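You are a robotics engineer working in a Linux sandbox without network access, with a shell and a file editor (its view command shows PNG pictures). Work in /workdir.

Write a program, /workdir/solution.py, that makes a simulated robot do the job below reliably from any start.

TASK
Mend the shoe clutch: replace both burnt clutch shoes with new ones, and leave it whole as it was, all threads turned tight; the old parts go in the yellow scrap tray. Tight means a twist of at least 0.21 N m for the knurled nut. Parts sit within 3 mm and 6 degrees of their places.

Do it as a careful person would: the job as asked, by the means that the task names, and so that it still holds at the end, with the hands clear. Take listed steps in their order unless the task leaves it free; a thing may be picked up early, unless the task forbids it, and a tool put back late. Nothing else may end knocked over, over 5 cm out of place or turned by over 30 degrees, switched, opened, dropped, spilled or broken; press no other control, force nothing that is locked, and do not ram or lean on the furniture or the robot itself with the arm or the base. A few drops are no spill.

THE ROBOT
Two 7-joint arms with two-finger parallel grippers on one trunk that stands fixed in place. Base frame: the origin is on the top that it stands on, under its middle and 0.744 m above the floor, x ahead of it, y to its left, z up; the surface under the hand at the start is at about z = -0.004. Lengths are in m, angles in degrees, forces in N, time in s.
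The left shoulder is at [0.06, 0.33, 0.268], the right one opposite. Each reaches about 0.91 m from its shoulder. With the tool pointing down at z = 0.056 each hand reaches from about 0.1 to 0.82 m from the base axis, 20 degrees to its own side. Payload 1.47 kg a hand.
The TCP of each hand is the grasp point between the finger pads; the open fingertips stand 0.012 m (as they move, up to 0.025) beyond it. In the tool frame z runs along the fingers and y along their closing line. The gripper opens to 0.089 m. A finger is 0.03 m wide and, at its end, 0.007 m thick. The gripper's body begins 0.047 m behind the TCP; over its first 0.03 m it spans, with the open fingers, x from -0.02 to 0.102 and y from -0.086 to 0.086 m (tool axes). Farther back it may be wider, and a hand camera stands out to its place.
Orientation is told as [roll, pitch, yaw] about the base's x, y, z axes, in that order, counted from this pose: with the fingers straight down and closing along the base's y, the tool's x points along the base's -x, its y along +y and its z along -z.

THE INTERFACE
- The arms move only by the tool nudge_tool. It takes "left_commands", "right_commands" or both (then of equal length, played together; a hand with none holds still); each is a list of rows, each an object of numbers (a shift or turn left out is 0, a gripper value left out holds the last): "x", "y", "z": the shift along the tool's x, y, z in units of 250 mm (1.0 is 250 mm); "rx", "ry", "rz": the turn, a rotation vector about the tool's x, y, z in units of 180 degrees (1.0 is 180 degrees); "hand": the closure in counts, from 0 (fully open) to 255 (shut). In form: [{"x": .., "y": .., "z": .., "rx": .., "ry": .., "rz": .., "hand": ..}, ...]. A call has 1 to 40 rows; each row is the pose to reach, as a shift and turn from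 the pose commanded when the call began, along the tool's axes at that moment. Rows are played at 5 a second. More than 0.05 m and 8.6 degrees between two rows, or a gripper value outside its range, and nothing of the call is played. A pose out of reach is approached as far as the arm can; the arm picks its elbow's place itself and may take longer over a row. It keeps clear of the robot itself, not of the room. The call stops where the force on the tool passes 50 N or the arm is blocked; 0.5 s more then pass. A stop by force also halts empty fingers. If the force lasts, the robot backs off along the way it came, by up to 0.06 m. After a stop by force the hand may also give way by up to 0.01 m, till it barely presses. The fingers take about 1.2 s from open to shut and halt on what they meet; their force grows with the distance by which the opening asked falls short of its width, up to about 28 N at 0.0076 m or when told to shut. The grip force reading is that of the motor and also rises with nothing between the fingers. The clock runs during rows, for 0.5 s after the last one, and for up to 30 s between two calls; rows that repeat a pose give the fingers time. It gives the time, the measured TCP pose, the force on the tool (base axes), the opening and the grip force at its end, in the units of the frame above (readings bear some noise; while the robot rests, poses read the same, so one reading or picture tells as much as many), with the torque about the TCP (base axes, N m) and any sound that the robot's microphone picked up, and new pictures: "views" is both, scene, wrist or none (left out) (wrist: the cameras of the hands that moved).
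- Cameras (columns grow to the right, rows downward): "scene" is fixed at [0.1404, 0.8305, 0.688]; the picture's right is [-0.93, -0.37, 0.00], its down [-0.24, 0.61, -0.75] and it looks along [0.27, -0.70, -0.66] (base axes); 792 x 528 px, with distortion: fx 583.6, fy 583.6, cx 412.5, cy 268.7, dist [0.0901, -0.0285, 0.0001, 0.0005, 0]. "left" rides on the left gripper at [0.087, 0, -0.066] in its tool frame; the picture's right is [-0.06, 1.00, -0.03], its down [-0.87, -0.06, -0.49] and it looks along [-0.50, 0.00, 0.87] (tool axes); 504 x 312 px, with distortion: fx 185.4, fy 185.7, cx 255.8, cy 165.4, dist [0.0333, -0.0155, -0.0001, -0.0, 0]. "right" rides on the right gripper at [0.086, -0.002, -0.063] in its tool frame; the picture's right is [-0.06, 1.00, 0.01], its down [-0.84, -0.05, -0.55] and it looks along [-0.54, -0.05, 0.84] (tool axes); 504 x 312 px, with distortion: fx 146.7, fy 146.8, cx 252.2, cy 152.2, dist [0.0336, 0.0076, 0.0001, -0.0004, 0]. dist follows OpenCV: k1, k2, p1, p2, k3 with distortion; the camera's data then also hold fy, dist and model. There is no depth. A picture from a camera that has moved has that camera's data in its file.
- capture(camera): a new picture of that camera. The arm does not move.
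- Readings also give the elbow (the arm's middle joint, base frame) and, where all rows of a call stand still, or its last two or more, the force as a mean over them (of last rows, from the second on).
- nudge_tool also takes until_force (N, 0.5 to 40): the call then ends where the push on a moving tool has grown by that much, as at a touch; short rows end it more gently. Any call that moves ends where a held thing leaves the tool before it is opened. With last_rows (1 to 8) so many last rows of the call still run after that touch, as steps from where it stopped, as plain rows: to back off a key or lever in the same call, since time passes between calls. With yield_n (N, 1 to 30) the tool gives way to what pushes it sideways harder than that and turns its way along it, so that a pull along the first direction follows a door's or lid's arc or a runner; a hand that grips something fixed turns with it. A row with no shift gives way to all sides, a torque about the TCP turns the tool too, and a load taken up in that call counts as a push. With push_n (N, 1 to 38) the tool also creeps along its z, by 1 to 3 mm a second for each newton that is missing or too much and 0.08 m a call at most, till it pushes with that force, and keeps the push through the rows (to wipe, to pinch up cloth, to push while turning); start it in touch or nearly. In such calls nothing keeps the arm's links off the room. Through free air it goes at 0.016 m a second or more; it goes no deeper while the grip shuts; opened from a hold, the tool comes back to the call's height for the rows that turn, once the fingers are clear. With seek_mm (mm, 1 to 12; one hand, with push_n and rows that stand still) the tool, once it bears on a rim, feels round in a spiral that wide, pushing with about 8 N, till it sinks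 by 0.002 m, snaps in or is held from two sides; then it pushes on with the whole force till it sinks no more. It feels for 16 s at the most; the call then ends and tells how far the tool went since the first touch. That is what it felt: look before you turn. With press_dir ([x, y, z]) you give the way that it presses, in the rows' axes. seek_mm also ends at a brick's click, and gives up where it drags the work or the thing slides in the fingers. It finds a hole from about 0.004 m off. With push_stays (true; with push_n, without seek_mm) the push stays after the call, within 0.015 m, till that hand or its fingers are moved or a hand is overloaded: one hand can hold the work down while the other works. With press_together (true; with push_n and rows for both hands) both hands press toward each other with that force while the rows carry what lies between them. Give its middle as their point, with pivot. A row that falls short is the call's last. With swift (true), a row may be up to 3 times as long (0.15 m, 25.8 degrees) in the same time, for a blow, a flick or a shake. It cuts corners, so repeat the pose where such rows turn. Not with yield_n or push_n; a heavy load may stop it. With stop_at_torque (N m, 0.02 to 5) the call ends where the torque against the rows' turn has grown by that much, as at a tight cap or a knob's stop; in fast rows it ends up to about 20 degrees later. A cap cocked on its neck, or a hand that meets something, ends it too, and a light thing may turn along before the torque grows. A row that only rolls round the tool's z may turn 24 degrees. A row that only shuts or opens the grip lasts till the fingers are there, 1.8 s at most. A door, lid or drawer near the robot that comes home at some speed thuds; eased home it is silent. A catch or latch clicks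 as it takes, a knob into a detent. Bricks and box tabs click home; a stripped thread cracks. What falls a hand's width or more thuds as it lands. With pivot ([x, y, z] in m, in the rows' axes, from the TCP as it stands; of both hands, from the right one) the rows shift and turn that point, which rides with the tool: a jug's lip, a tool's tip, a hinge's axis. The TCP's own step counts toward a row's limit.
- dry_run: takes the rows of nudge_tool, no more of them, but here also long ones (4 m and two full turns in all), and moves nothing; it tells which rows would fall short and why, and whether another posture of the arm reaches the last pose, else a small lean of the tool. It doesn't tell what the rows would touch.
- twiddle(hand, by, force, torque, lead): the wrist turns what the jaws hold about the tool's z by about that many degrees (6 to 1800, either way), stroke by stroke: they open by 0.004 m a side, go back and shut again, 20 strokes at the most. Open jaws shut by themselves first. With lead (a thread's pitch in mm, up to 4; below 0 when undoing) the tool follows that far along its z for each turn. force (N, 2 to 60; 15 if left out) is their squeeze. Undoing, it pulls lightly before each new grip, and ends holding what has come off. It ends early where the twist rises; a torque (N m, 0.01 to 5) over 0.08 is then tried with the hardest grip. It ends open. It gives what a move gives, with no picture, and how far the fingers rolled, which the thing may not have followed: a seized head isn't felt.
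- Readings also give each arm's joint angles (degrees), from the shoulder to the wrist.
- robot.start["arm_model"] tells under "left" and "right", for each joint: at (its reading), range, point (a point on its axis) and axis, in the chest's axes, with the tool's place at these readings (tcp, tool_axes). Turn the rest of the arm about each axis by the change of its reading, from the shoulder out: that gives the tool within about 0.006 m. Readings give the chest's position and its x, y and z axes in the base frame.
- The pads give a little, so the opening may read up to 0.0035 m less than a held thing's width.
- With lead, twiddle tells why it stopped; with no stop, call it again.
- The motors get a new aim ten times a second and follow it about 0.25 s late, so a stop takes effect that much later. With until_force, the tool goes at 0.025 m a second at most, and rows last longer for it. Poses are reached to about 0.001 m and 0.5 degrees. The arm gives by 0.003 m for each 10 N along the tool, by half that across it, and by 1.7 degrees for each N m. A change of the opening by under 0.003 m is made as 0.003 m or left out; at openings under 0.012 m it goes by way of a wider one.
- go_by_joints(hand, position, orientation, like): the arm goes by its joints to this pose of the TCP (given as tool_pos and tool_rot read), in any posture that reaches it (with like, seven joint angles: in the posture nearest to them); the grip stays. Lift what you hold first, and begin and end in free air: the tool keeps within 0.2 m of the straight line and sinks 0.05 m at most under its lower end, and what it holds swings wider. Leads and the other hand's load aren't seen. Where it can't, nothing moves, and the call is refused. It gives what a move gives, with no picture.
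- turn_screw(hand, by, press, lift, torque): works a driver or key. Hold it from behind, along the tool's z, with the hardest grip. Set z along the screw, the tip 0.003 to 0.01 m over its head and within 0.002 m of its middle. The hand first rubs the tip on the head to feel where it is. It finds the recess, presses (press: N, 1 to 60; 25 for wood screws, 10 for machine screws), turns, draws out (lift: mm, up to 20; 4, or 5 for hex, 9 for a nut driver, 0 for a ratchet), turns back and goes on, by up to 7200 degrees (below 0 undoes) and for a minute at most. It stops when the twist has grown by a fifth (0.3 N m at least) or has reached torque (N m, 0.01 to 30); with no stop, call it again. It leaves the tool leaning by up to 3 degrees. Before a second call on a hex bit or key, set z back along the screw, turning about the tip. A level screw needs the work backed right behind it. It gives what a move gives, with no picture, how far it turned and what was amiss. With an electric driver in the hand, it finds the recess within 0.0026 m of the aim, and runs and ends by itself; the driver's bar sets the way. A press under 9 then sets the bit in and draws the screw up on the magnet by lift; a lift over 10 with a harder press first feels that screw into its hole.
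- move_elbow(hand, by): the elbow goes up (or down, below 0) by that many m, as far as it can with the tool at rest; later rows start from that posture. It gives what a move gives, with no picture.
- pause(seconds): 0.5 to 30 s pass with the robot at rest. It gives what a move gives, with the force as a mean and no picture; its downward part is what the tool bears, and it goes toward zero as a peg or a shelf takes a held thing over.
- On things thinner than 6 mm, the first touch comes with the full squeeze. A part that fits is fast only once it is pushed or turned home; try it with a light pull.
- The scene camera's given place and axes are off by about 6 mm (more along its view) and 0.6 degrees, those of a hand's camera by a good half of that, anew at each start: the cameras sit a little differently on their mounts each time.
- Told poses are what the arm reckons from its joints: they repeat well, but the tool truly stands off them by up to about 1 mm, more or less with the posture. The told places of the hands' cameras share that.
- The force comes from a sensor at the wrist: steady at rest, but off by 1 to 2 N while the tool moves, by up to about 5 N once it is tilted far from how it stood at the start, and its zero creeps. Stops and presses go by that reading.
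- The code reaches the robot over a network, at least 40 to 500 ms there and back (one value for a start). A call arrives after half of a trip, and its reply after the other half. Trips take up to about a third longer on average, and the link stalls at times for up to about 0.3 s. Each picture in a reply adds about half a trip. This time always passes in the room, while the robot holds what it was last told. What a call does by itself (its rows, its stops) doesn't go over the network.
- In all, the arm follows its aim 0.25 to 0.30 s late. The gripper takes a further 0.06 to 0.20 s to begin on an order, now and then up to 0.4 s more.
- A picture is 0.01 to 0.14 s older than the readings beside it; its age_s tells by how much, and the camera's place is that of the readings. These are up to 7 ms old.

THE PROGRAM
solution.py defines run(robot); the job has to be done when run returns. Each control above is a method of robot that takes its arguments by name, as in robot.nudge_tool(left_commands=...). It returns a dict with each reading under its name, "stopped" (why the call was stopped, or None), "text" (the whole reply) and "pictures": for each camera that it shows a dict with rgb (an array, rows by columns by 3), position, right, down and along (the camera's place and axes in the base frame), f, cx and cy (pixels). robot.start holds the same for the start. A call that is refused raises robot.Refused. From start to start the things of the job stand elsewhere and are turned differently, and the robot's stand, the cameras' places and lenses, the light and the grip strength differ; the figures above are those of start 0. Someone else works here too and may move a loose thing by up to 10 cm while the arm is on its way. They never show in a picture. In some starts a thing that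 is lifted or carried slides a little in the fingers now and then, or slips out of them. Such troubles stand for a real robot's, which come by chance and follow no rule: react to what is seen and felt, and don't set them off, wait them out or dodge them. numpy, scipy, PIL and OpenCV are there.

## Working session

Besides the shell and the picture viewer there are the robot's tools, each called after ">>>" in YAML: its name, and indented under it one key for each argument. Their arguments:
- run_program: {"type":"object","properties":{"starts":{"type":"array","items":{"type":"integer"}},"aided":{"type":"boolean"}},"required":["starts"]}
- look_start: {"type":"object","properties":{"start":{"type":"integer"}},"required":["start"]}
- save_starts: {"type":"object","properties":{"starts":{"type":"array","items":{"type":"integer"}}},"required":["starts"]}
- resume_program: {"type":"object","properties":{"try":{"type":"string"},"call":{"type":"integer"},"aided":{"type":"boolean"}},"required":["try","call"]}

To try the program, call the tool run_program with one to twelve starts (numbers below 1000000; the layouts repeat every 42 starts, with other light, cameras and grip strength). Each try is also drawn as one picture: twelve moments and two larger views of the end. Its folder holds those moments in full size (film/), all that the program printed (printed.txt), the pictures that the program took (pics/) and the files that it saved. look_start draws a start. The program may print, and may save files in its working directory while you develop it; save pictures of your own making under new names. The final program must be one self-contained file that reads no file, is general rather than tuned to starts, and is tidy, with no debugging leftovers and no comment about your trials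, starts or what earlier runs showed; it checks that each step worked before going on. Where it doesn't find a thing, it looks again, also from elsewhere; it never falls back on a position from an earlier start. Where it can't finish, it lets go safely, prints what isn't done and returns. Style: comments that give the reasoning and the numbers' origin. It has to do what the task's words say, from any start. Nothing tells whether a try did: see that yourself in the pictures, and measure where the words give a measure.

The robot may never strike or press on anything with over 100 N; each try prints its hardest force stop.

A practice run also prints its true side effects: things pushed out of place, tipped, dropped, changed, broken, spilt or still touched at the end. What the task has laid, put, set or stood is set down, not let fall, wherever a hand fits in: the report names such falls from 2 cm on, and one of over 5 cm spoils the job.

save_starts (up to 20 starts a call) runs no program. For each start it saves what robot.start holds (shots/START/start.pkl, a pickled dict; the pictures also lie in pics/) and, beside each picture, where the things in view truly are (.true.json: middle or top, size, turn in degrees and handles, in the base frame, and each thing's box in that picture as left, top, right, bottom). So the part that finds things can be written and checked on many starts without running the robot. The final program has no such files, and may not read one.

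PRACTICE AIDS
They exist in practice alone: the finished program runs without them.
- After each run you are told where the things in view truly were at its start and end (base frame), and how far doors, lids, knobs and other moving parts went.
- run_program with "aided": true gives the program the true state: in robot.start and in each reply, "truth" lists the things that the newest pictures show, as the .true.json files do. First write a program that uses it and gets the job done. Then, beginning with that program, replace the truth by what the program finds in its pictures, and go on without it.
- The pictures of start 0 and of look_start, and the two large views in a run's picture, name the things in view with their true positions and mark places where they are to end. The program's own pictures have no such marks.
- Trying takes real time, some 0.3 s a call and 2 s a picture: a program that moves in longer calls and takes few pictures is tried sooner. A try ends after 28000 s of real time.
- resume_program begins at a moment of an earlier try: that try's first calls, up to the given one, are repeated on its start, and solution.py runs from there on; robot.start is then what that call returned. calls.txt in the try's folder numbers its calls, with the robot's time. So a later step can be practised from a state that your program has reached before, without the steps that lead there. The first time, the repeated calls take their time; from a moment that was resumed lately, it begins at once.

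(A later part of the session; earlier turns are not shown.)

```bash
cd /workdir && cat dev/src/00_head.py dev/src/10_shapes.py
```

```text
"""Mend the shoe clutch: swap its two burnt shoes for new ones and build it up again.

The clutch is a stack on an upright shaft, in the order of the leaflet: three shoes on
pins, a side plate, a drum and a knurled nut. The robot takes the stack apart, lays the
burnt shoes in the scrap tray, fits the new ones and puts everything back. Each move is
done by the arm that has more room for it.

Every thing is found by matching a model of its edges to the pictures. Every way of an
arm is checked against these models before it is taken, and the last stretch toward any
contact is felt. A part is looked for afresh before each grip, and measured in the fingers
before it is fitted, since things may be moved and may slide.

Lengths are in mm, angles in degrees, forces in N; poses are 4 x 4 matrices.
"""
import copy
import functools
import itertools
from collections import namedtuple

import cv2
import numpy as np
from numpy.linalg import inv, norm
from scipy.sparse.csgraph import dijkstra
from scipy.spatial.distance import cdist
from scipy.spatial.transform import Rotation

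CHANCE = np.random.default_rng(0)


class Trouble(Exception):
    """A step that did not work, even after looking and trying again."""


class Slip(Trouble):
    """The jaws have lost what they held."""


# ----------------------------------------------------------------------------- geometry

DOWN = np.diag([-1.0, 1.0, -1.0, 1.0])  # the tool's axes at roll = pitch = yaw = 0


def wrap(angle, period=360):
    return (angle + period / 2) % period - period / 2


def turn(axis, angle):
    """Rotation matrices about axis 0, 1 or 2, for one angle or an array of them."""
    angle = np.radians(angle)
    i, j = (axis + 1) % 3, (axis + 2) % 3
    matrix = np.zeros(np.shape(angle) + (3, 3))
    matrix[..., axis, axis] = 1
    matrix[..., i, i] = matrix[..., j, j] = np.cos(angle)
    matrix[..., j, i] = np.sin(angle)
    matrix[..., i, j] = -np.sin(angle)
    return matrix


def frame(x=0.0, y=0.0, z=0.0, yaw=0.0, pitch=0.0, roll=0.0):
    pose = np.eye(4)
    pose[:3, :3] = turn(2, yaw) @ turn(1, pitch) @ turn(0, roll)
    pose[:3, 3] = x, y, z
    return pose


def change(six):
    """The pose given by a shift and a rotation vector."""
    pose = frame(*six[:3])
    pose[:3, :3] = cv2.Rodrigues(np.radians(np.asarray(six[3:], float)))[0]
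    return pose


def nudged(pose, six):
    """A pose shifted, and turned about its own origin, along the base's axes; or many such."""
    six = np.asarray(six, float)
    poses = np.tile(pose, six.shape[:-1] + (1, 1))
    poses[..., :3, :3] = Rotation.from_rotvec(six[..., 3:], degrees=True).as_matrix() @ pose[:3, :3]
    poses[..., :3, 3] += six[..., :3]
    return poses


def difference(a, b):
    """Shift and rotation vector that lead from pose a to pose b, in a's axes."""
    step = inv(a) @ b
    return np.r_[step[:3, 3], Rotation.from_matrix(step[:3, :3]).as_rotvec(degrees=True)]


def apply(pose, points):
    """Carry points (n x 3) along with a pose, or with each of a stack of poses."""
    return points @ np.swapaxes(pose[..., :3, :3], -1, -2) + pose[..., None, :3, 3]


def raised(pose, height):
    return frame(z=height) @ pose


def heading(pose):
    return np.degrees(np.arctan2(pose[1, 0], pose[0, 0]))


def tilt(pose):
    return np.degrees(np.arccos(np.clip(pose[2, 2], -1, 1)))


def on_side(pose):
    return 45 < tilt(pose) < 135


def levelled(pose):
    return frame(*pose[:3, 3], heading(pose))


def apart(a, b):
    """Level distance between two poses."""
    return norm(a[:2, 3] - b[:2, 3])


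def alike(a, b, distance, angle):
    six = difference(a, b)
    return norm(six[:3]) < distance and norm(six[3:]) < angle


def polar(radius, angle, z=0.0):
    return np.array([radius * np.cos(np.radians(angle)), radius * np.sin(np.radians(angle)), z])


def both_ways(limit, step):
    return np.arange(-limit, limit + step / 2, step)


def unit(vectors):
    return vectors / np.maximum(norm(vectors, axis=-1, keepdims=True), 1e-9)


# ------------------------------------------------------------------------------- shapes

class Solid:
    """A prism between two heights, over a rectangle (half sides) grown by a radius.

    It may be bored out, cut down to a sector (half angle) and set at a pose of its own.
    """

    def __init__(self, low, high, radius=0, half=(0, 0), bore=0, sector=0, at=np.eye(4)):
        self.low, self.high, self.radius, self.half = low, high, radius, half
        self.bore, self.sector, self.at, self.inward = bore, sector, at, inv(at)

    def _distance(self, points):
        x, y, z = points[..., 0], np.abs(points[..., 1]), points[..., 2]
        dx, dy = np.abs(x) - self.half[0], y - self.half[1]
        core = np.hypot(np.maximum(dx, 0), np.maximum(dy, 0)) + np.minimum(np.maximum(dx, dy), 0)
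        side = core - self.radius
        if self.bore:
            side = np.maximum(side, self.bore - core)
        if self.sector:
            cos, sin, _ = polar(1, self.sector)
            side = np.maximum(side, y * cos - x * sin)
        up = np.maximum(self.low - z, z - self.high)
        inside = np.minimum(np.maximum(side, up), 0)
        return np.hypot(np.maximum(side, 0), np.maximum(up, 0)) + inside

    def distance(self, points):
        """Distance of points from the surface, below 0 inside."""
        return self._distance(apply(self.inward, points))

    def hides(self, points, eye):
        """Which points lie behind this solid: their rays are sampled inside its bounding box."""
        points = apply(self.inward, points)
        rays = apply(self.inward, eye[None]) - points
        wide, deep = self.half[0] + self.radius, self.half[1] + self.radius
        box = np.array([[[-wide, -deep, self.low]], [[wide, deep, self.high]]])
        cuts = (box - points) / np.where(rays == 0, 1e-9, rays)
        enter, leave = cuts.min(0).max(1).clip(0, 1), cuts.max(0).min(1).clip(0, 1)
        hit = leave > enter + 1e-4
        if hit.any():
            steps = np.linspace(enter[hit], leave[hit], 14)[1:-1, :, None]
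            hit[hit] = (self._distance(points[hit] + steps * rays[hit]) < -0.3).any(0)
        return hit

    def flanks(self, eye):
        """The two lines along which a round solid turns out of sight."""
        x, y, _ = apply(self.inward, eye[None])[0]
        toward = np.degrees(np.arctan2(y, x))
        aside = np.degrees(np.arccos(self.radius / max(np.hypot(x, y), self.radius)))
        ends = [[polar(self.radius, angle, z) for z in (self.low, self.high)]
                for angle in (toward - aside, toward + aside)]
        return np.vstack([line(*apply(self.at, np.array(pair))) for pair in ends])


def line(a, b, step=2.0):
    """A straight edge as rows of a point and a direction, short of its blurred corners."""
    a, b = np.asarray(a, float), np.asarray(b, float)
    along = unit(b - a)
    points = np.linspace(a + 1.5 * along, b - 1.5 * along, max(2, int(norm(b - a) / step)))
    return np.hstack([points, np.tile(along, (len(points), 1))])


def arc(radius, z, start=0, end=360, centre=(0, 0, 0), step=2.0):
    """A level round edge as rows of a point and a direction."""
    count = max(2, int(np.radians(abs(end - start)) * radius / step))
    angles = start + (end - start) * (np.arange(count) + 0.5) / count
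    return np.array([np.r_[polar(radius, a, z) + centre, polar(1, a + 90)] for a in angles])


def outline(corners, step=2.0):
    return np.vstack([line(corners[i - 1], corners[i], step) for i in range(len(corners))])


def rectangle(x, y, z):
    return np.array([[x, y, z], [-x, y, z], [-x, -y, z], [x, -y, z]], float)


def rounded_rectangle(x, y, radius, z):
    centres, edges = rectangle(x, y, 0), []
    for i, centre in enumerate(centres):
        out = polar(radius, 90 * i, z)
        edges += [arc(radius, z, 90 * i, 90 * i + 90, centre, 4),
                  line(centres[i - 1] + out, centre + out, 4)]
    return np.vstack(edges)


class Shape:
    """What a thing fills (solids and round rods) and the edges that a picture shows of it.

    It looks the same again when it is turned by its period.
    """

    def __init__(self, solids=(), rods=(), edges=(), period=360):
        self.solids, self.rods, self.period = [*solids, *rods], rods, period
        self.edges = np.vstack([np.empty((0, 6)), *edges])
        self.radius = norm(self.edges[:, :2], axis=1).max(initial=0)
        # One edge point in each 10 mm cube: not even the shaft can pass between them.
        self.points = self.edges[np.unique(self.edges[:, :3] // 10, True, axis=0)[1], :3]

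    def distance(self, pose, points):
        local = apply(inv(pose), points)
        return np.min([solid.distance(local) for solid in self.solids], axis=0)

    def hides(self, pose, points, eye):
        local = apply(inv(pose), np.vstack([points, eye]))
        return np.any([solid.hides(local[:-1], local[-1]) for solid in self.solids], axis=0)


class Balls:
    """A rough shape: rows of (x, y, z, radius) in the base frame, whatever the pose."""

    def __init__(self, balls):
        self.centres, self.radii = balls[:, :3], balls[:, 3]

    def distance(self, pose, points):
        gaps = cdist(points.reshape(-1, 3), self.centres) - self.radii
        return gaps.min(1, initial=np.inf).reshape(points.shape[:-1])

    def hides(self, pose, points, eye):
        along = unit(points - eye) @ (self.centres - eye).T
        aside = ((self.centres - eye) ** 2).sum(1) - along ** 2
        before = (along > 0) & (along < norm(points - eye, axis=1)[:, None])
        return (before & (aside < self.radii ** 2)).any(1)


# The sizes below are those of the parts, as measured with the jaws and the hand camera.
# Each shape has its origin under its middle, at the height of its foot.
PIN_CIRCLE = 38.5                  # radius on which all six pins stand
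PIVOT_PIN, STOP_PIN = -40, 30      # angles of a shoe's tall and short pin from its middle
SHOE_MIDDLE = 35                   # from the shaft to the middle of a seated shoe
SLOTS = (0, 120, 240)              # angles of the three shoes on the hub
HUB_TOP, PIVOT_TOP, SHAFT_TOP = 34, 60.5, 96
PLATE_SEAT, DRUM_SEAT, NUT_SEAT = 54, 35.7, 83.3
PITCH, THREAD = 1.25, 7.7          # rise of the nut in one turn, and till it comes off
TRAY_FLOOR, TRAY_RIM = 4, 28


def shoe_shape(lining):
    """A ring sector with two holes, and a lining that reaches out to that radius."""
    inner, outer, end, lined, top = 26, 49, 52, 35, 20
    axis, edges = np.array([-SHOE_MIDDLE, 0, 0]), []

    def point(radius, angle, z):
        return polar(radius, angle, z) + axis

    for z in (0, top):
        edges += [arc(4.3, z, centre=point(PIN_CIRCLE, angle, 0), step=1.7)
                  for angle in (PIVOT_PIN, STOP_PIN)]
        edges += [arc(inner, z, 3 - end, end - 3, axis), arc(lining, z, -30, 30, axis)]
        for side in (1, -1):
            edges += [line(point(inner, side * end, z), point(outer, side * end, z)),
                      arc(outer, z, side * (lined + 3), side * (end - 2), axis)]
    edges += [line(point(radius, side * angle, 0), point(radius, side * angle, top))
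              for radius, angle in ((inner, end), (outer, end), (lining, lined)) for side in (1, -1)]
    if lining > outer + 3:  # only a thick lining stands apart from the shoe's own rim
        edges.append(arc(outer, top, -lined, lined, axis))
    return Shape([Solid(0, top, outer, bore=inner, sector=end, at=frame(*axis)),
                  Solid(0, top, lining, bore=outer - 3, sector=lined, at=frame(*axis))],
                 edges=edges)


def hub_shape():
    """The disc with the shaft, and a tall and a short pin for each shoe."""
    rods = [Solid(HUB_TOP, 70, 7.5), Solid(70, SHAFT_TOP, 6.25)]
    edges = [arc(51.8, HUB_TOP, step=4), arc(5.8, SHAFT_TOP)]
    for slot, (angle, top) in itertools.product(SLOTS, ((PIVOT_PIN, PIVOT_TOP), (STOP_PIN, 48))):
        centre = polar(PIN_CIRCLE, slot + angle)
        rods.append(Solid(HUB_TOP, top, 3.7, at=frame(*centre)))
        edges.append(arc(2.5, top, centre=centre))
    return Shape([Solid(HUB_TOP - 6, HUB_TOP, 52), Solid(11, HUB_TOP, 25)], rods, edges, 120)


def base_shape():
    """The square green plate with its four hexagon bolts."""
    bolts = [outline([corner + polar(5.75, 30 + 60 * i) for i in range(6)])
             for corner in rectangle(55, 55, 15.7)]
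    heads = [Solid(0, 15.7, 5, at=frame(*corner)) for corner in rectangle(55, 55, 0)]
    return Shape([Solid(0, 11.2, half=(65, 65))] + heads,
                 edges=[outline(rectangle(64.9, 64.9, z), 4) for z in (0, 11.2)] + bolts, period=180)


def leaflet_shape():
    """A board that leans back from the front edge of its flat foot."""
    board = frame(y=-96.5, roll=-30)
    face = apply(board, np.array([[210, 0, 2], [-210, 0, 2], [-210, 0, 306], [210, 0, 306]]))
    return Shape([Solid(0, 306, half=(210, 2), at=board @ frame(y=2)), Solid(0, 3, half=(210, 96))],
                 edges=[outline(face, 8), outline(rectangle(210, 96, 3), 8)])


NEW_SHOE, BURNT_SHOE = SHOES = shoe_shape(54), shoe_shape(51)
SHOE_RING = Shape([Solid(HUB_TOP, PLATE_SEAT, 54, bore=26)])
HUB, BASE, LEAFLET = hub_shape(), base_shape(), leaflet_shape()
PLATE = Shape([Solid(0, 3, 47.5)], [Solid(3, 12.5, 17)],
              [arc(47.5, 2.9, step=3), arc(16.9, 12.3, step=3), arc(8.5, 12.3)]
              + [arc(4.5, 2.9, centre=polar(PIN_CIRCLE, slot + PIVOT_PIN), step=1.2)
                 for slot in SLOTS], period=120)
DRUM = Shape([], [Solid(0, 33.9, 57.9), Solid(33.9, 47.6, 16)],
             [arc(57.7, 33.9, step=4), arc(57.9, 0.5, step=6), arc(15.8, 47.6, step=3)]
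             + [arc(11.05, 33.9, centre=polar(39, 60 * i), step=3) for i in range(6)], period=60)
NUT = Shape([], [Solid(0, 12.8, 14.6)], [arc(14.1, 13), arc(14.5, 0.7), arc(6.2, 13, step=1.5)], 1)
TRAY = Shape([Solid(0, TRAY_FLOOR, 12, (63, 48)), Solid(0, TRAY_RIM, 12, (63, 48), bore=7)],
             edges=[rounded_rectangle(63, 48, 12, z) for z in (1, TRAY_RIM)], period=180)
PARTS = (HUB, *SHOES, PLATE, DRUM, NUT, TRAY)  # these may show in new places as the job goes on
SMALL = (*PARTS, BASE, SHOE_RING)

# The ways in which a part may come to lie when it has fallen.
FLAT, UPSIDE_DOWN = frame(), frame(z=20, roll=180)
ON_BACK, ON_ENDS = frame(-10, 0, 18, pitch=90), frame(10, 0, 19, pitch=-90)
ON_RIM = frame(-6.4, 0, 15, pitch=90)
LIES = {NUT: (FLAT, ON_RIM), **dict.fromkeys(SHOES, (FLAT, UPSIDE_DOWN, ON_ENDS, ON_BACK))}

OPEN = 88.9  # the jaws' full opening


def fingertips(gap):
    """How far the tips stand beyond the TCP: 12 mm when open, and they swing on 55 mm links."""
    return 12 + np.sqrt(55 ** 2 - (gap / 2 - 9) ** 2) - np.sqrt(55 ** 2 - (OPEN / 2 - 9) ** 2)


@functools.lru_cache(maxsize=None)
def hand_shape(gap):
    """The hand in its tool frame; its edges are those of the pads that face the camera."""
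    tip, wide = fingertips(gap) - 1.5, 14.8  # the tips are rounded, so they look a little short
    solids, edges = [Solid(-200, -90, 25, (15, 30)), Solid(-90, -47, half=(20, 45))], []
    for side in (1, -1):
        face, back = side * gap / 2, side * (gap / 2 + 7.5)
        for low, high, half in ((42, 0, (wide, 3.75)), (50, 10, (12, 8)), (100, 42, (20, 22))):
            solids.append(Solid(tip - low, tip - high, half=half, at=frame(y=face + side * half[1])))
        edges += [line((x, y, tip - length), (x, y, tip))
                  for x, y, length in ((wide, face, 28), (-wide, face, 28), (wide, back, 16))]
        edges += [line((wide - 3, face, tip), (3 - wide, face, tip)),
                  line((wide, face + side, tip), (wide, back - side, tip), 1)]
    return Shape(solids, edges=edges)


class Thing:
    """A shape at the pose where it was last seen or left; seated if it is part of the clutch."""

    def __init__(self, name, shape, pose=np.eye(4), seated=False):
        self.name, self.shape, self.pose, self.seated = name, shape, pose, seated

    def seen_at(self, pose):
        """Take a new pose: of the turns that look alike, the one nearest to the last known."""
        turned = heading(inv(self.pose) @ pose) if tilt(pose) < 45 else 0
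        self.pose = pose @ frame(yaw=wrap(turned, self.shape.period) - turned)

    def distance(self, points):
        return self.shape.distance(self.pose, points)
```

```bash
cd /workdir && cat dev/src/20_vision.py
```

```text
# ------------------------------------------------------------------------------- vision

def told_camera(picture):
    """The camera's pose as its picture tells it: x to the right, y down, z along the view."""
    pose = frame(*np.asarray(picture["position"]) * 1000)
    axes = np.array([picture["right"], picture["down"], picture["along"]]).T
    pose[:3, :3] = Rotation.from_matrix(axes).as_matrix()
    return pose


def sample(image, pixels, how=cv2.INTER_LINEAR):
    """The image's values at a two-dimensional array of pixel places; 0 outside."""
    return cv2.remap(image, pixels.astype(np.float32), None, how)


def edge_field(image, floor):
    """Each pixel's edge as (cos, sin) of twice its normal's angle, 0 where the image is flat.

    Twice the angle makes light-to-dark and dark-to-light alike, and all steps well over the
    floor count alike, so a match depends on neither the light nor the background.
    """
    dx, dy = cv2.Scharr(image, -1, 1, 0) / 32, cv2.Scharr(image, -1, 0, 1) / 32
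    xx, yy, xy = (dx * dx).sum(2), (dy * dy).sum(2), (dx * dy).sum(2)
    return np.dstack([xx - yy, 2 * xy]) / (xx + yy + np.float32(floor ** 2))[..., None]


def doubled(normals):
    x, y = normals[..., 0], normals[..., 1]
    return np.stack([x * x - y * y, 2 * x * y], -1)


class Shot:
    """A picture with its camera, and the parts of the robot that stood in its view."""

    def __init__(self, picture, robot_parts, arm=None):
        self.data, self.told, self.robot_parts = picture, told_camera(picture), robot_parts
        self.arm, self.hand = arm, arm and arm.hand()
        self.image = cv2.GaussianBlur(np.asarray(picture["rgb"], np.float32), (0, 0), 0.6)
        # Most of a picture is flat, so its lower slopes tell its grain.
        slopes = norm(cv2.Scharr(self.image, -1, 1, 0) / 32, axis=2)
        self.grain = max(0.8, float(np.percentile(slopes[self.image.max(2) < 250], 40)))
        self.mask = np.ones(self.image.shape[:2], np.float32)  # 0 where edges do not count

    @property
    def camera(self):
        return self.told @ self.arm.camera_error if self.arm else self.told

    def field(self):
        return edge_field(self.image, 2.5 * self.grain)

    def blind_to(self, things):
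        """The same picture without the parts among these things, lest one pass for another."""
        blind = copy.copy(self)
        blind.mask = self.mask.copy()
        for thing in (thing for thing in things if thing.shape in PARTS):
            edges, _ = self.edges(thing.shape, thing.pose, things)
            for u, v in self.project(apply(thing.pose, edges[:, :3])):
                cv2.circle(blind.mask, (round(u), round(v)), 2, 0, cv2.FILLED)
        blind.field = self.field * blind.mask[..., None]
        return blind

    def project(self, points):
        """Pixel places of points; those far out of view land far outside the picture."""
        x, y, z = np.moveaxis(apply(inv(self.camera), points), -1, 0)
        z = np.maximum(z, np.hypot(x, y) / 2.4 + 1e-6)  # the lens model holds no farther out
        x, y = x / z, y / z
        k1, k2, p1, p2, k3 = self.data.get("dist", np.zeros(5))
        r = x * x + y * y
        limit = np.minimum(r, 1.6 * (self.image.shape[1] / 2 / self.data["f"]) ** 2)
        gain = 1 + limit * (k1 + limit * (k2 + limit * k3))
        u = x * gain + 2 * p1 * x * y + p2 * (r + 2 * x * x)
        v = y * gain + 2 * p2 * x * y + p1 * (r + 2 * y * y)
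        fx, fy = self.data["f"], self.data.get("fy", self.data["f"])
        return np.stack([fx * u + self.data["cx"], fy * v + self.data["cy"]], -1)

    def sees(self, points, things, but=None):
        """Which points are in the picture and hidden by neither the things nor the robot."""
        pixels = self.project(points)
        seen = ((pixels > 3) & (pixels < np.array(self.image.shape[1::-1]) - 4)).all(1)
        for thing in [*things, *(part for part in self.robot_parts if part.shape is not but)]:
            if seen.any():
                seen[seen] = ~thing.shape.hides(thing.pose, points[seen], self.camera[:3, 3])
        return seen

    def edges(self, shape, pose, others):
        """The edges of a shape that show, and their share of those that face the camera."""
        eye = (inv(pose) @ self.camera)[:3, 3]
        edges = np.vstack([shape.edges] + [rod.flanks(eye) for rod in shape.rods])
        end_on = np.abs((unit(eye - edges[:, :3]) * edges[:, 3:]).sum(1)) > 0.93
        edges = edges[~end_on & ~shape.hides(np.eye(4), edges[:, :3], eye)]
        seen = self.sees(apply(pose, edges[:, :3]), others, but=shape)
        return edges[seen], seen.sum() / max(len(seen), 1)

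    def trace(self, edges, pose):
        """Pixel places and normals of edges, at one pose or at a stack of poses."""
        pixels = self.project(apply(pose, edges[:, :3]))
        along = unit(self.project(apply(pose, edges[:, :3] + 0.1 * edges[:, 3:])) - pixels)
        return pixels, np.stack([along[..., 1], -along[..., 0]], -1)

    def agreement(self, edges, poses, blur=0.0):
        """How well edges lie on the picture's at each pose: near 0 by chance, at most 1."""
        if len(edges) < 8:
            return np.zeros(len(poses))
        field = cv2.GaussianBlur(self.field, (0, 0), blur) if blur else self.field
        pixels, normals = self.trace(edges, np.asarray(poses))
        return (sample(field, pixels) * doubled(normals)).sum(2).mean(1)

    def match(self, edges, pose, width):
        """For each edge point the picture's edge nearby: its place, its normal and a weight."""
        pixels, normals = self.trace(edges, pose)
        offsets = np.arange(-width - 1, width + 1.01, 0.25)
        across = pixels[:, None] + offsets[:, None] * normals[:, None]
        along = (normals[:, ::-1] * [-1, 1])[:, None]
        profile = sum(sample(self.image, across + a * along, cv2.INTER_CUBIC)
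                      for a in (-0.8, 0, 0.8)) / 3
        slope, offsets = norm(profile[:, 4:] - profile[:, :-4], axis=2), offsets[3:-3]
        before, here, after = slope[:, :-2], slope[:, 1:-1], slope[:, 2:]
        peaks = np.where((here >= before) & (here > after), here, 0)
        best = (np.sqrt(peaks) * np.exp(-0.5 * (offsets / width) ** 2)).argmax(1)
        at = np.arange(len(best)), best
        bend = np.minimum(before[at] - 2 * here[at] + after[at], -1e-6)
        offset = offsets[best] + np.clip(0.125 * (before[at] - after[at]) / bend, -0.2, 0.2)
        weight = np.sqrt(np.clip((peaks[at] / self.grain - 1.8) / 8, 0, 1))
        return pixels + offset[:, None] * normals, normals, weight

    def colour(self, points, things=()):
        """The middle colour of those points that show, as logarithms, or None."""
        points = points[self.sees(points, things)]
        if len(points) < 3:
            return None
        return np.log(np.median(sample(self.image, self.project(points)[None])[0], axis=0) + 4)


# A shape as one picture shows it: place gives its pose from some unknowns; others may hide it.
View = namedtuple("View", "shot shape place others")


def scan(views, *values):
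    """Of all combinations of values for the unknowns, the one that suits the pictures best."""
    trials = np.array(list(itertools.product(*values)), float)
    score = np.zeros(len(trials))
    for shot, shape, place, others in views:
        edges, share = shot.edges(shape, place(np.zeros(len(values))), others)
        score += share * shot.agreement(edges, [place(trial) for trial in trials], blur=1.2)
    return trials[score.argmax()] * score.any()


def sweep(shots, shape, pose, others, shifts, lifts, yaws):
    """The pose on a grid round a rough guess that suits the pictures best."""
    views = [View(shot, shape, lambda values: pose @ frame(*values), others) for shot in shots]
    return pose @ frame(*scan(views, shifts, shifts, lifts, yaws))


def fit(views, spread, widths=(4, 2.5, 1.5), first=0):
    """Find the unknowns that lay the shapes' edges on the pictures' edges.

    spread tells how far each unknown may lie from 0. The search for edges begins at the first
    guess and narrows through the widths (pixels), and stray edges count less and less.
    """
    spread = np.asarray(spread, float)
    unknowns = first + np.zeros(len(spread))
    for width in widths:
        matches = []
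        for shot, shape, place, others in views:
            edges, _ = shot.edges(shape, place(unknowns), others)
            if len(edges):
                matches.append((shot, place, edges[:, :3],
                                *shot.match(edges, place(unknowns), width)))
        if not matches:
            break

        def misses(values):
            return np.concatenate([
                weight * ((shot.project(apply(place(values), points)) - found) * normals).sum(1)
                for shot, place, points, found, normals, weight in matches])

        miss = misses(unknowns)
        slopes = np.stack([(misses(unknowns + 0.01 * one) - miss) / 0.01
                           for one in np.eye(len(spread))], 1)
        step = np.zeros(len(spread))
        for scale in width * np.array([1, 0.6, 0.4, 0.3, 0.25, 0.25]):
            trust = 1 / (1 + ((miss + slopes @ step) / scale) ** 2)
            step = np.linalg.solve(slopes.T @ (slopes * trust[:, None]) + np.diag(spread ** -2),
                                   -slopes.T @ (trust * miss) - unknowns / spread ** 2)
        unknowns = unknowns + step
    return unknowns


# How far a first guess may be off: shifts and turns.
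LYING = (6, 6, 0.3, 0.02, 0.02, 8)
ROCKING = (6, 6, 0.3, 8, 8, 8)
LEVEL = (6, 6, 6, 0.02, 0.02, 8)
LEANING = (6, 6, 8, 14, 14, 8)
GRIPPED = (1, 0.3, 1.5, 0.5, 3, 3)  # in the tool's axes: the pads allow little across them
BOLTED = (1.5, 1.5, 0.3, 0.02, 0.02, 0.7)
CAMERA_SPREAD = (3.5, 3.5, 4, 0.35, 0.35, 0.35)


def refine(shots, shape, pose, others, spread=LYING, widths=(4, 2.5, 1.5)):
    """The pose near a first guess at which a shape fits the pictures best."""
    place = functools.partial(nudged, pose)
    return place(fit([View(shot, shape, place, others) for shot in shots], spread, widths))


def tumble(shots, shape, pose, others):
    """The same for a rough guess at a shape that leans any way: random trials close in on it."""
    middle, scatter = np.zeros(6), np.diag(LEANING) ** 2
    for blur in (3, 2.5, 2, 1.5, 1.2, 1):
        trials, score = CHANCE.multivariate_normal(middle, scatter, 400), 0
        for shot in shots:
            edges, share = shot.edges(shape, nudged(pose, middle), others)
            score = score + share * shot.agreement(edges[::2], nudged(pose, trials), blur)
        best = trials[np.argsort(-score)[:25]]
        middle, scatter = best.mean(0), 1.3 * np.cov(best.T)
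    return nudged(pose, middle)


def evidence(shots, shape, pose, others):
    """How surely the pictures show a shape at a pose; less so where most of it is hidden."""
    score = seen = 0
    for shot in shots:
        edges, share = shot.edges(shape, pose, others)
        score, seen = score + share ** 2 * shot.agreement(edges, [pose])[0], seen + share ** 2
    return score / max(seen, 0.45 * np.sqrt(len(shots)))


def search(shots, shape, pose, others, reach, cell, count):
    """The likeliest poses of a shape that is shifted by up to reach from a pose, and turned.

    Each picture is redrawn as a map at the heights of the shape's upper level edges. There
    those edges have their true form wherever the shape lies, so one correlation for each yaw
    tries all places.
    """
    centre = pose[:3, 3]
    xs, ys = (middle + np.arange(-reach - shape.radius, reach + shape.radius, cell)
              for middle in centre[:2])
    grid = np.stack([*np.meshgrid(xs, ys), np.full((len(ys), len(xs)), centre[2])], -1)
    upper = np.hstack([part @ pose[:3, :3].T for part in np.hsplit(shape.edges, 2)])
    upper = upper[(upper[:, 2] > upper[:, 2].min() + 2) & (np.abs(upper[:, 5]) < 0.7)]
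    # Each direction counts alike, or any long seam would pass for a long thing.
    upper[:, 3:] /= np.sqrt(((upper[:, 3:] @ upper[:, 3:].T) ** 4).sum(1, keepdims=True))
    layers = []
    for storey in np.unique(upper[:, 2] // 7):
        edges = upper[upper[:, 2] // 7 == storey]
        level = edges[:, 2].mean()
        field, views = np.zeros(grid.shape[:2] + (2,), np.float32), np.float32(1)
        coarse = grid[2::5, 2::5] + [0, 0, level]
        for shot in shots:
            pixels = shot.project(grid + [0, 0, level])
            shown = shot.sees(coarse.reshape(-1, 3), others).reshape(coarse.shape[:2])
            inside = cv2.resize(np.float32(shown), grid.shape[1::-1])
            inside *= sample(np.ones_like(shot.mask), pixels)
            scale = norm(np.gradient(pixels, axis=0), axis=2)[inside > 0]  # pixels to a cell
            if scale.size:
                scale = float(np.median(scale))
                image = sample(cv2.GaussianBlur(shot.image, (0, 0), 0.4 * scale), pixels)
                inside = cv2.erode(inside, np.ones((5, 5)))[..., None]
                counts = inside * sample(shot.mask, pixels)[..., None]
                field += edge_field(image, 3 * shot.grain * scale) * counts
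                views = views + inside
        layers.append((cv2.GaussianBlur(field / np.sqrt(views), (0, 0), 0.8), edges))
    half = int(norm(upper[:, :2], axis=1).max() / cell) + 2
    best, best_yaw = np.full(grid.shape[:2], -np.inf, np.float32), np.zeros(grid.shape[:2])
    for yaw in np.arange(0, shape.period, np.degrees(1.5 * cell / shape.radius)):
        score = 0
        for field, edges in layers:
            cells = np.round(edges[:, :3] @ turn(2, yaw).T / cell).astype(int) + half
            pattern = np.zeros((2 * half + 1, 2 * half + 1, 2), np.float32)
            np.add.at(pattern, (cells[:, 1], cells[:, 0]),
                      doubled(edges[:, 3:] @ turn(2, yaw + 90).T))
            score = score + sum(
                cv2.filter2D(field[..., i], -1, pattern[..., i], borderType=cv2.BORDER_CONSTANT)
                for i in (0, 1))
        best_yaw[score > best] = yaw
        best = np.maximum(best, score)
    rows, columns = np.nonzero(best >= cv2.dilate(best, np.ones((7, 7))))
    order = np.argsort(-best[rows, columns])[:count]
    return [nudged(pose, [*grid[r, c] - centre, 0, 0, best_yaw[r, c]])
            for r, c in zip(rows[order], columns[order])]


def rank(shots, shape, guesses, others, **how):
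    """The guesses refined, as (evidence, pose), the surest first."""
    poses = [refine(shots, shape, guess, others, **how) for guess in guesses]
    return sorted(((evidence(shots, shape, pose, others), pose) for pose in poses),
                  key=lambda pair: -pair[0])
```

```bash
cd /workdir && cat dev/src/40_bench.py
```

```text
# -------------------------------------------------------------------------------- bench

# The clutch is bolted square to the bench. The wall runs 535 mm behind it, on the leaflet's
# side, and the bench's nearest edge 338 mm before it.
WALL = Shape([Solid(-800, 2000, half=(3000, 500), at=frame(y=500 + 500))])
HIGH = 340  # at this height a hand clears the leaflet (265 mm), the tallest thing about
# Grades of evidence: chance gives up to the first, a thing in plain view more than the last.
DOUBTFUL, SURE, CLEAR = 0.3, 0.45, 0.65


class Bench:
    """What is known of the workplace: finds the things, and takes the arms between them."""

    def __init__(self, robot):
        self.robot = robot
        self.arms = [Arm(robot, side) for side in ("left", "right")]
        self.level = -5.0  # the robot stands on plates on the bench; measured in the survey
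        self.things, self.shots, self.spares = [], [], []
        self.base = self.drum = self.nut = self.tray = self.clutter = None
        self.sought = []          # the things that were looked for in the present move
        self.evidence_then = None  # tells what the survey's pictures showed besides the parts

    def add(self, *description, seated=False):
        self.things.append(Thing(*description, seated=seated))
        return self.things[-1]

    def besides(self, *these):
        return [thing for thing in self.things if thing not in these]

    def stack(self):
        return [thing for thing in self.things if thing.seated]

    def loose(self, *but):
        held = [arm.held for arm in self.arms]
        return [thing for thing in self.besides(*but, *held, *self.stack()) if thing.shape in SMALL]

    # Moving

    def other(self, arm):
        return self.arms[arm is self.arms[0]]

    def room(self, arm, gap=OPEN, load=None, without=(), other_at=None):
        """The free space for an arm, with the other one in a posture or making what room it can."""
        other = self.other(arm)
        if other_at is None:
            limbs = other.core if other.asides else other.limbs(other.joints)
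        else:
            limbs = other.limbs(other_at)
        return Room(arm, self.besides(arm.held, *without) + [other.column, limbs], self.level, gap, load)

    def list_asides(self, arm):
        """Find the postures, high up and round its outer side, in which an arm can wait."""
        other = self.other(arm)
        room = Room(arm, [*self.things, other.column, other.core], self.level, OPEN)
        for angle in np.sign(arm.shoulder[1]) * np.arange(-45, 136, 15):
            places = [arm.shoulder + polar(radius, angle) for radius in (320, 400, 480)]
            choices = [room.choose([(0, [frame(x, y, 400, angle + 180) @ DOWN])]) for x, y, _ in places]
            if any(choices):
                arm.asides.append([choice.postures[0] for choice in choices if choice])
            elif arm.asides:  # the arm could not swing past here
                break
        del arm.asides[:-10]  # the inner ones are only for an arm that has few others

    def travel(self, arm, postures, turns=2):
        """Take an arm to the first of the postures that it will need; tells whether it got there.

        The other arm makes room first. If it cannot get past, it is this one's turn to do so,
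        unless it carries something.
        """
        other, turns = self.other(arm), min(turns, 1) if arm.held else turns
        needed = [arm.limbs(joints) for joints in postures]
        way = [arm.limbs(joints) for joints in np.linspace(arm.joints, postures[0], 7)[1:-1]]

        def cost(joints):
            balls = other.limbs(joints).shape
            there, between = ([(limbs.distance(balls.centres) - balls.radii).min() for limbs in stretch]
                              for stretch in (needed, way))
            tight = np.clip([80 - min(there), 10 - min(there), 10 - min(between)], 0, [80, 40, 40])
            swing = np.abs(joints - other.joints)[:6].max()
            inward = max(joints[0] + 15, 0)  # waiting on its inner side, it may shut this arm in
            return 0.3 * swing + 2 * inward + tight @ [1, 8, 4] if min(there[:2]) > -10 else np.inf

        asides = [min(row, key=cost) for row in other.asides if turns]
        for aside in sorted([other.joints, *asides], key=cost):
            legs = np.isfinite(cost(aside)) and self._route(arm, postures[:1], aside)
            if legs and (aside is other.joints or self.travel(other, [aside], turns - 1)):
                return self._drive(arm, legs)
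        return False

    def _route(self, arm, legs, other_at, direct=True):
        room = self.room(arm, arm.gap, arm.held and (arm.held.shape, arm.in_hand), other_at=other_at)
        routes = (room.route(arm.joints, legs, margin, direct) for margin in (MARGIN, MARGIN / 2))
        return next(filter(None, routes), None)

    def _drive(self, arm, legs):
        refused = False
        for _ in range(6):
            route = self._route(arm, legs[-1:] if refused else legs, self.other(arm).joints, not refused)
            legs = route or legs
            while route:
                refused = not arm.swing(route[0])
                if refused:
                    break
                astray = np.abs(arm.joints - route.pop(0)).max() > 8
                if not route:
                    return True
                if astray:  # the rest of the way was checked from another posture
                    break
        return False

    # Looking

    def shot(self, reply, camera):
        parts = [MAST]
        for arm in self.arms:
            parts += [arm.column, arm.hand(), arm.limbs(arm.joints, arm.side != camera)]
        arm = next((arm for arm in self.arms if arm.side == camera), None)
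        return Shot(reply["pictures"][camera], parts, arm)

    def look(self, arm):
        return self.shot(self.robot.capture(camera=arm.side), arm.side)

    def look_at(self, pose, height, arms=None, unlike=None):
        """A picture from over a place, if an arm gets there; from another side than a given one."""
        options = []
        for yaw, (back, lean) in itertools.product(range(0, 360, 20), ((-50, 15), (20, 0), (110, 0))):
            same = 0 if unlike is None else 180 - abs(wrap(yaw - heading(unlike.hand.pose @ DOWN)))
            tool = frame(*pose[:2, 3], self.level + height, yaw) @ frame(-back, pitch=lean) @ DOWN
            options.append((0.5 * same + 0.4 * max(back, 0), [tool]))
        choices = [(self.room(arm, arm.gap).choose(options, arm.joints), arm)
                   for arm in arms or self.arms]
        for choice, arm in sorted(filter(all, choices), key=lambda c: (bool(c[1].held), c[0].cost)):
            if self.travel(arm, choice.postures):
                return self.look(arm)
        return None

    def look_round(self, pose, height, arms=None):
        """Two pictures of a place from opposite sides, as far as an arm gets there."""
        first = self.look_at(pose, height, arms)
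        second = first and self.look_at(pose, height, [first.arm], first)
        return [shot for shot in (first, second) if shot]

    def look_about(self, radius, phase):
        """Pictures from a ring of places high over the bench."""
        ring = [frame(*polar(radius, angle + phase)) for angle in range(0, 360, 72)]
        return list(filter(None, [self.look_at(step @ self.base.pose, HIGH) for step in ring]))

    def track(self, shots, thing):
        """Measure a loose thing anew where it was; tells whether it showed there."""
        spread = LYING if abs(wrap(tilt(thing.pose), 180)) < 2 else ROCKING
        score, pose = rank(shots, thing.shape, [thing.pose], self.besides(thing), spread=spread)[0]
        if score > SURE:
            thing.seen_at(raised(pose, (thing.pose - pose)[2, 3]))
        return score > SURE

    def realign(self, shots):
        """Shift the clutch to where these pictures show it.

        An arm truly stands up to 1 mm off its readings, differently in each posture, and its
        camera shares that. So the clutch is measured from where the hand is about to work.
        """
        base, stack = self.base.pose, self.stack()

        def place(thing, six):
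            return base @ change(six) @ inv(base) @ thing.pose

        views = [View(shot, thing.shape, functools.partial(place, thing), self.besides(thing))
                 for shot in shots for thing in stack]
        x, y, z, _, _, yaw = fit(views, BOLTED, (2.5, 1.5, 1.5))
        for thing in stack:
            thing.pose = place(thing, [x, y, z, 0, 0, yaw])

    def is_taken(self, shape, pose, but=None):
        """Whether a shape at a pose would sink into the bench, or its upper half into a thing."""
        points = apply(pose, shape.edges[:, :3])
        upper = points[points[:, 2] > points[:, 2].mean()]
        gaps = np.array([thing.distance(upper) for thing in self.besides(but)])
        sunk = np.percentile(gaps, [15, 50], axis=1).T < [-2, 2]  # a part deeply, or the most of it
        return points[:, 2].min() < self.level - 4 or sunk.any()

    def take_stock(self, shot, but=None):
        """Check the loose things in view, and look for any that is gone; tells whether one was."""
        gone = []
        for thing in self.loose(but, *self.sought):
            if apart(thing.pose, shot.camera) < 200:
                self.track([shot], thing)
                others = self.besides(thing)
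                pose = refine([shot], thing.shape, thing.pose, others)
                edges, share = shot.edges(thing.shape, pose, others)
                if share > 0.3 and shot.agreement(edges, [pose])[0] < SURE - 0.05:
                    gone.append(thing)
        for thing in gone:
            self.find_again(thing)
        return bool(gone)

    def find_again(self, thing):
        """Look for a thing that was moved or has fallen, ever more widely; tells whether found."""
        self.sought.append(thing)
        best = DOUBTFUL, None, None  # a doubtful sighting is better than none: the jaws will tell
        for look, middle, reach, cell in (
                (lambda: self.look_round(thing.pose, 200), thing.pose, 150, 1.5),
                (lambda: self.look_round(thing.pose, 300), thing.pose, 300, 2),
                (lambda: self.look_about(280, 36), self.base.pose, 650, 2.5)):
            shots = look()
            score, pose = self.likeliest(shots, thing, middle, reach, cell)
            if score > DOUBTFUL - 0.1 and (score < CLEAR or apart(pose, thing.pose) > 100):
                shots = self.look_round(pose, 170)
                score, pose = self.likeliest(shots, thing, pose, 30, 1.5)
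            if score > best[0]:
                best = score, pose, shots[-1]
            if score > SURE:
                break
        _, pose, shot = best
        if shot:
            scrap_over = thing.shape is BURNT_SHOE and tilt(pose) > 120  # either face may be up
            thing.seen_at(pose @ UPSIDE_DOWN if scrap_over else pose)
            self.take_stock(shot)
        return bool(shot)

    def likeliest(self, shots, thing, around, reach, cell):
        """The pose within reach of a place at which a thing shows best, as (evidence, pose).

        Most often it lies on the bench. But a fallen part may also lean on another, or rest on
        the clutch at any height. It has to show in two pictures, by edges that are new there.
        """
        shape, others, (x, y) = thing.shape, self.besides(thing), around[:2, 3]

        def novelty(pose):
            now = sorted(evidence([shot], shape, pose, others) for shot in shots)
            return np.mean(now[-2:]) - max(self.evidence_then(shape, pose), 0)

        def best(guesses, count, **how):
            poses = [refine(shots, shape, guess, others, **how) for guess in guesses]
            found = [(novelty(pose), pose) for pose in poses if not self.is_taken(shape, pose, thing)]
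            return sorted(found, key=lambda pair: -pair[0])[:count]

        if not shots:
            return 0, None
        for other in self.loose(thing):  # a falling part may have nudged them
            self.track(shots, other)
        shots = [shot.blind_to(others) for shot in shots]
        lies = LIES.get(shape, [FLAT])
        guesses = [guess for lie in lies for guess in search(
            shots, shape, frame(x, y, self.level) @ lie, others, reach, cell, 2 + reach // 50)]
        lying = best(guesses, 1)
        areas = [(frame(x, y, self.level + z), reach) for z in (8, 18)]
        if apart(around, self.base.pose) < reach + 60:
            areas += [(raised(self.base.pose, z), 60) for z in range(30, 101, 10)]
        guesses += [guess for (middle, wide), lie in itertools.product(areas, lies[:2])
                    for guess in search(shots, shape, middle @ lie, others, wide, cell, 3)]
        guesses = [pose for _, pose in best(guesses, 8, spread=LEANING)]
        if shape in SHOES:  # its faces differ only by the holes
            guesses += [guess @ UPSIDE_DOWN for guess in guesses[:2]]
        leaning = best(guesses + [tumble(shots, shape, guess, others) for guess in guesses], 1,
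                       spread=LEANING, widths=(2.5, 1.5))
        leaning = [(score - 0.06, pose) for score, pose in leaning]  # more unknowns always fit better
        return max([(0, None), *lying, *leaning], key=lambda pair: pair[0])

    # The first survey

    def survey(self):
        """Find everything, from so high up that nothing on the bench is in the way."""
        self.shots = [self.shot(self.robot.start, arm.side) for arm in self.arms]
        for arm in self.arms:
            arm.glide(raised(arm.tool, max(HIGH - arm.tool[2, 3], 15)))
            self.shots.append(self.look(arm))
            self.calibrate_on_fingers(arm)
        self.find_clutch()
        self.find_leaflet()
        for arm in self.arms:
            self.list_asides(arm)
        fixed = self.things
        for radius, phase in ((200, 0), (280, 36), (120, 18)):
            self.shots += self.look_about(radius, phase)
            self.things = list(fixed)
            for arm in self.arms:
                self.calibrate_on_fingers(arm)
            self.measure_clutch()
            missing = self.find_tray_and_spares()
            if not missing:
                break
        else:
            raise Trouble(f"not to be seen: {', '.join(missing)}")
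        self.evidence_then = functools.partial(
            evidence, [shot.blind_to(self.things) for shot in self.shots],
            others=[copy.copy(thing) for thing in self.things])
        self.clutter = self.add("clutter", self.find_clutter())

    @staticmethod
    def _seen_with_error(shot, pose, error):
        """Where a pose would seem to be in a picture if its camera had another error."""
        return shot.camera @ inv(shot.told @ change(error)) @ pose

    def _finger_views(self, arm, part):
        return [View(shot, shot.hand.shape, lambda values, shot=shot: self._seen_with_error(
            shot, shot.hand.pose, values[part]), []) for shot in self.shots if shot.arm is arm]

    def calibrate_on_fingers(self, arm):
        """A hand's camera sits some 3.5 mm and 0.35 degrees off; the fingers in view tell how."""
        views, shifts = self._finger_views(arm, slice(6)), both_ways(12, 2)
        first = scan(views[-5:], shifts, shifts, shifts[::2], [0], [0], [0])
        arm.camera_error = change(fit(views, CAMERA_SPREAD, first=first))

    def find_clutch(self):
        """Find the drum. The fixed camera is aimed at the work, but is too rough for more."""
        scenes = [self.shot(self.robot.start, "scene"),
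                  self.shot(self.robot.capture(camera="scene"), "scene")]
        middle = frame(z=self.level + DRUM_SEAT)
        for roll in (90, 90, 90, 0):
            shots = scenes + self.shots
            guesses = [guess for shot in shots for guess in search([shot], DRUM, middle, [], 1200, 4, 2)]
            found = [[rank([shot], DRUM, [guess], [], spread=LEVEL, widths=(7, 4, 2))[0]
                      for shot in shots] for guess in guesses]
            best = max(found, key=lambda fits: sum(max(score - 0.3, 0) for score, _ in fits))
            best.sort(key=lambda pair: -pair[0])
            if best[1][0] > SURE:  # in two pictures, so it is no picture of a drum
                x, y, _ = best[0][1][:3, 3]
                pose = frame(x, y, self.level, heading(best[0][1]))
                self.base = self.add("base", BASE, pose, seated=True)
                self.drum = self.add("drum", DRUM, raised(pose, DRUM_SEAT), seated=True)
                self.nut = self.add("nut", NUT, raised(pose, NUT_SEAT), seated=True)
                return
            for arm in self.arms:  # turn the hands where they are, to look to other sides
                toward = -np.sign(self.robot.start[f"{arm.side}_joint angles"][6]) * arm.signs[6]
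                arm.glide(arm.tool @ frame(yaw=toward * roll))
                self.shots.append(self.look(arm))
        raise Trouble("the clutch is not to be seen")

    def measure_clutch(self):
        """Fit the drum's place and both cameras' errors together, to all pictures so far."""
        drum = sweep(self.shots, DRUM, self.drum.pose, self.besides(self.drum),
                     both_ways(20, 4), both_ways(12, 4), both_ways(5, 5))
        views, first = [], [np.zeros(6)]
        for arm, part in zip(self.arms, (slice(6, 12), slice(12, 18))):
            first.append(difference(np.eye(4), arm.camera_error))
            views += self._finger_views(arm, part)
            views += [View(shot, DRUM, lambda values, shot=shot, part=part: self._seen_with_error(
                shot, drum @ change(values[:6]), values[part]), self.besides(self.drum))
                for shot in self.shots if shot.arm is arm]
        values = fit(views, LEVEL + 2 * CAMERA_SPREAD, (5, 4, 2.5, 1.5), np.concatenate(first))
        drum = drum @ change(values[:6])
        self.arms[0].camera_error, self.arms[1].camera_error = change(values[6:12]), change(values[12:])
        self.level = drum[2, 3] - DRUM_SEAT
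        self.drum.pose = levelled(drum)
        self.nut.pose = raised(self.drum.pose, NUT_SEAT - DRUM_SEAT)

        def base(yaw):
            return frame(*drum[:2, 3], self.level, yaw[0])

        score = sum(shot.agreement(BASE.edges[BASE.edges[:, 2] > 5], [base([yaw]) for yaw in range(90)])
                    for shot in self.shots)
        self.base.pose = base([score.argmax()])

    def find_tray_and_spares(self):
        """Find the tray and the two new shoes; tells what is missing."""
        middle, missing = self.base.pose, []
        guesses = search(self.shots, TRAY, middle, self.things, 500, 3, 4)
        trays = [pose for score, pose in rank(self.shots, TRAY, guesses, self.things)
                 if score > SURE and self.is_yellow(pose)]
        if trays:
            self.tray = self.add("tray", TRAY, trays[0])
        else:
            missing.append("the yellow tray")
        self.spares = []
        guesses = search(self.shots, NEW_SHOE, middle, self.things, 500, 2.2, 12)
        for score, pose in rank(self.shots, NEW_SHOE, guesses, self.things, widths=(2.5, 1.5)):
            if score > SURE and len(self.spares) < 2 and not self.is_taken(NEW_SHOE, pose):
                self.spares.append(self.add("new shoe", NEW_SHOE, pose))
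        return missing + ["a new shoe"] * (2 - len(self.spares))

    def find_leaflet(self):
        """Find the leaflet, which faces the clutch from some side, and with it the wall."""
        face = LEAFLET.edges[:len(LEAFLET.edges) // 2:2]
        guesses = np.array([self.base.pose @ frame(yaw=yaw) @ frame(x, y)
                            for yaw in range(0, 360, 4) for x in range(-240, 241, 20)
                            for y in range(160, 361, 16)])
        shot = None
        for _ in range(3):
            shot = self.look_at(self.base.pose, HIGH, unlike=shot)
            self.shots += [shot] if shot else []
            self.measure_clutch()
            score = sum(shot.agreement(face, guesses, blur=2.5) for shot in self.shots)
            best = [sweep(self.shots, LEAFLET, guess, self.things, both_ways(20, 4), [0], both_ways(4, 1))
                    for guess in guesses[np.argsort(-score)[:4]]]
            score, pose = rank(self.shots, LEAFLET, best, self.things)[0]
            if score > SURE:
                behind = heading(pose) - wrap(heading(pose) - heading(self.base.pose), 90)
                self.add("leaflet", LEAFLET, pose)
                self.add("wall", WALL, frame(*self.base.pose[:3, 3], behind))
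                return
        raise Trouble("the leaflet is not to be seen, so there is no telling where there is room")

    def is_yellow(self, pose):
        floor = apply(pose, np.vstack([rectangle(x, x, TRAY_FLOOR) for x in (10, 20, 30)]))
        colours = [shot.colour(floor, self.things) for shot in self.shots]
        return any(c is not None and min(c[:2]) - c[2] > 0.5 for c in colours)

    def find_clutter(self):
        """Balls over the painted parts of the neighbouring job, whatever their form.

        A point of space is taken as filled if it looks far more colourful than the bench in
        nearly every picture, and is neither over nor close by a thing of this job.
        """
        steps = both_ways(600, 20)
        spots = np.array(list(itertools.product(steps, steps, [10]))) + self.base.pose[:3, 3]
        for thing in self.things:
            spots = spots[thing.distance(spots) > (130 if thing.shape in (TRAY, BASE) else 45)]
        points = np.vstack([spots + [0, 0, z] for z in range(0, 160, 20)])
        bare = apply(self.base.pose, arc(180, 0, step=10)[:, :3])
        votes, views = np.zeros(len(points)), np.zeros(len(points))
        for shot in self.shots:
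            wood = shot.colour(bare, self.things)
            if wood is not None:
                tint = np.log(shot.image + 4) - wood
                gaudy = cv2.dilate(np.float32(np.ptp(tint, axis=2) > 0.5), np.ones((5, 5)))
                eye = shot.camera[:3, 3]
                behind = eye + (points - eye) * (eye[2] - self.level) / (eye[2] - points[:, 2:])
                seen = shot.sees(behind, self.things)  # no known thing lies on the same ray
                columns, rows = shot.project(points[seen]).round().astype(int).T
                votes[seen] += gaudy[rows, columns]
                views += seen
        points = points[(votes >= 3) & (votes >= 0.8 * views)]
        return Balls(np.c_[points, np.full(len(points), 17)])
```

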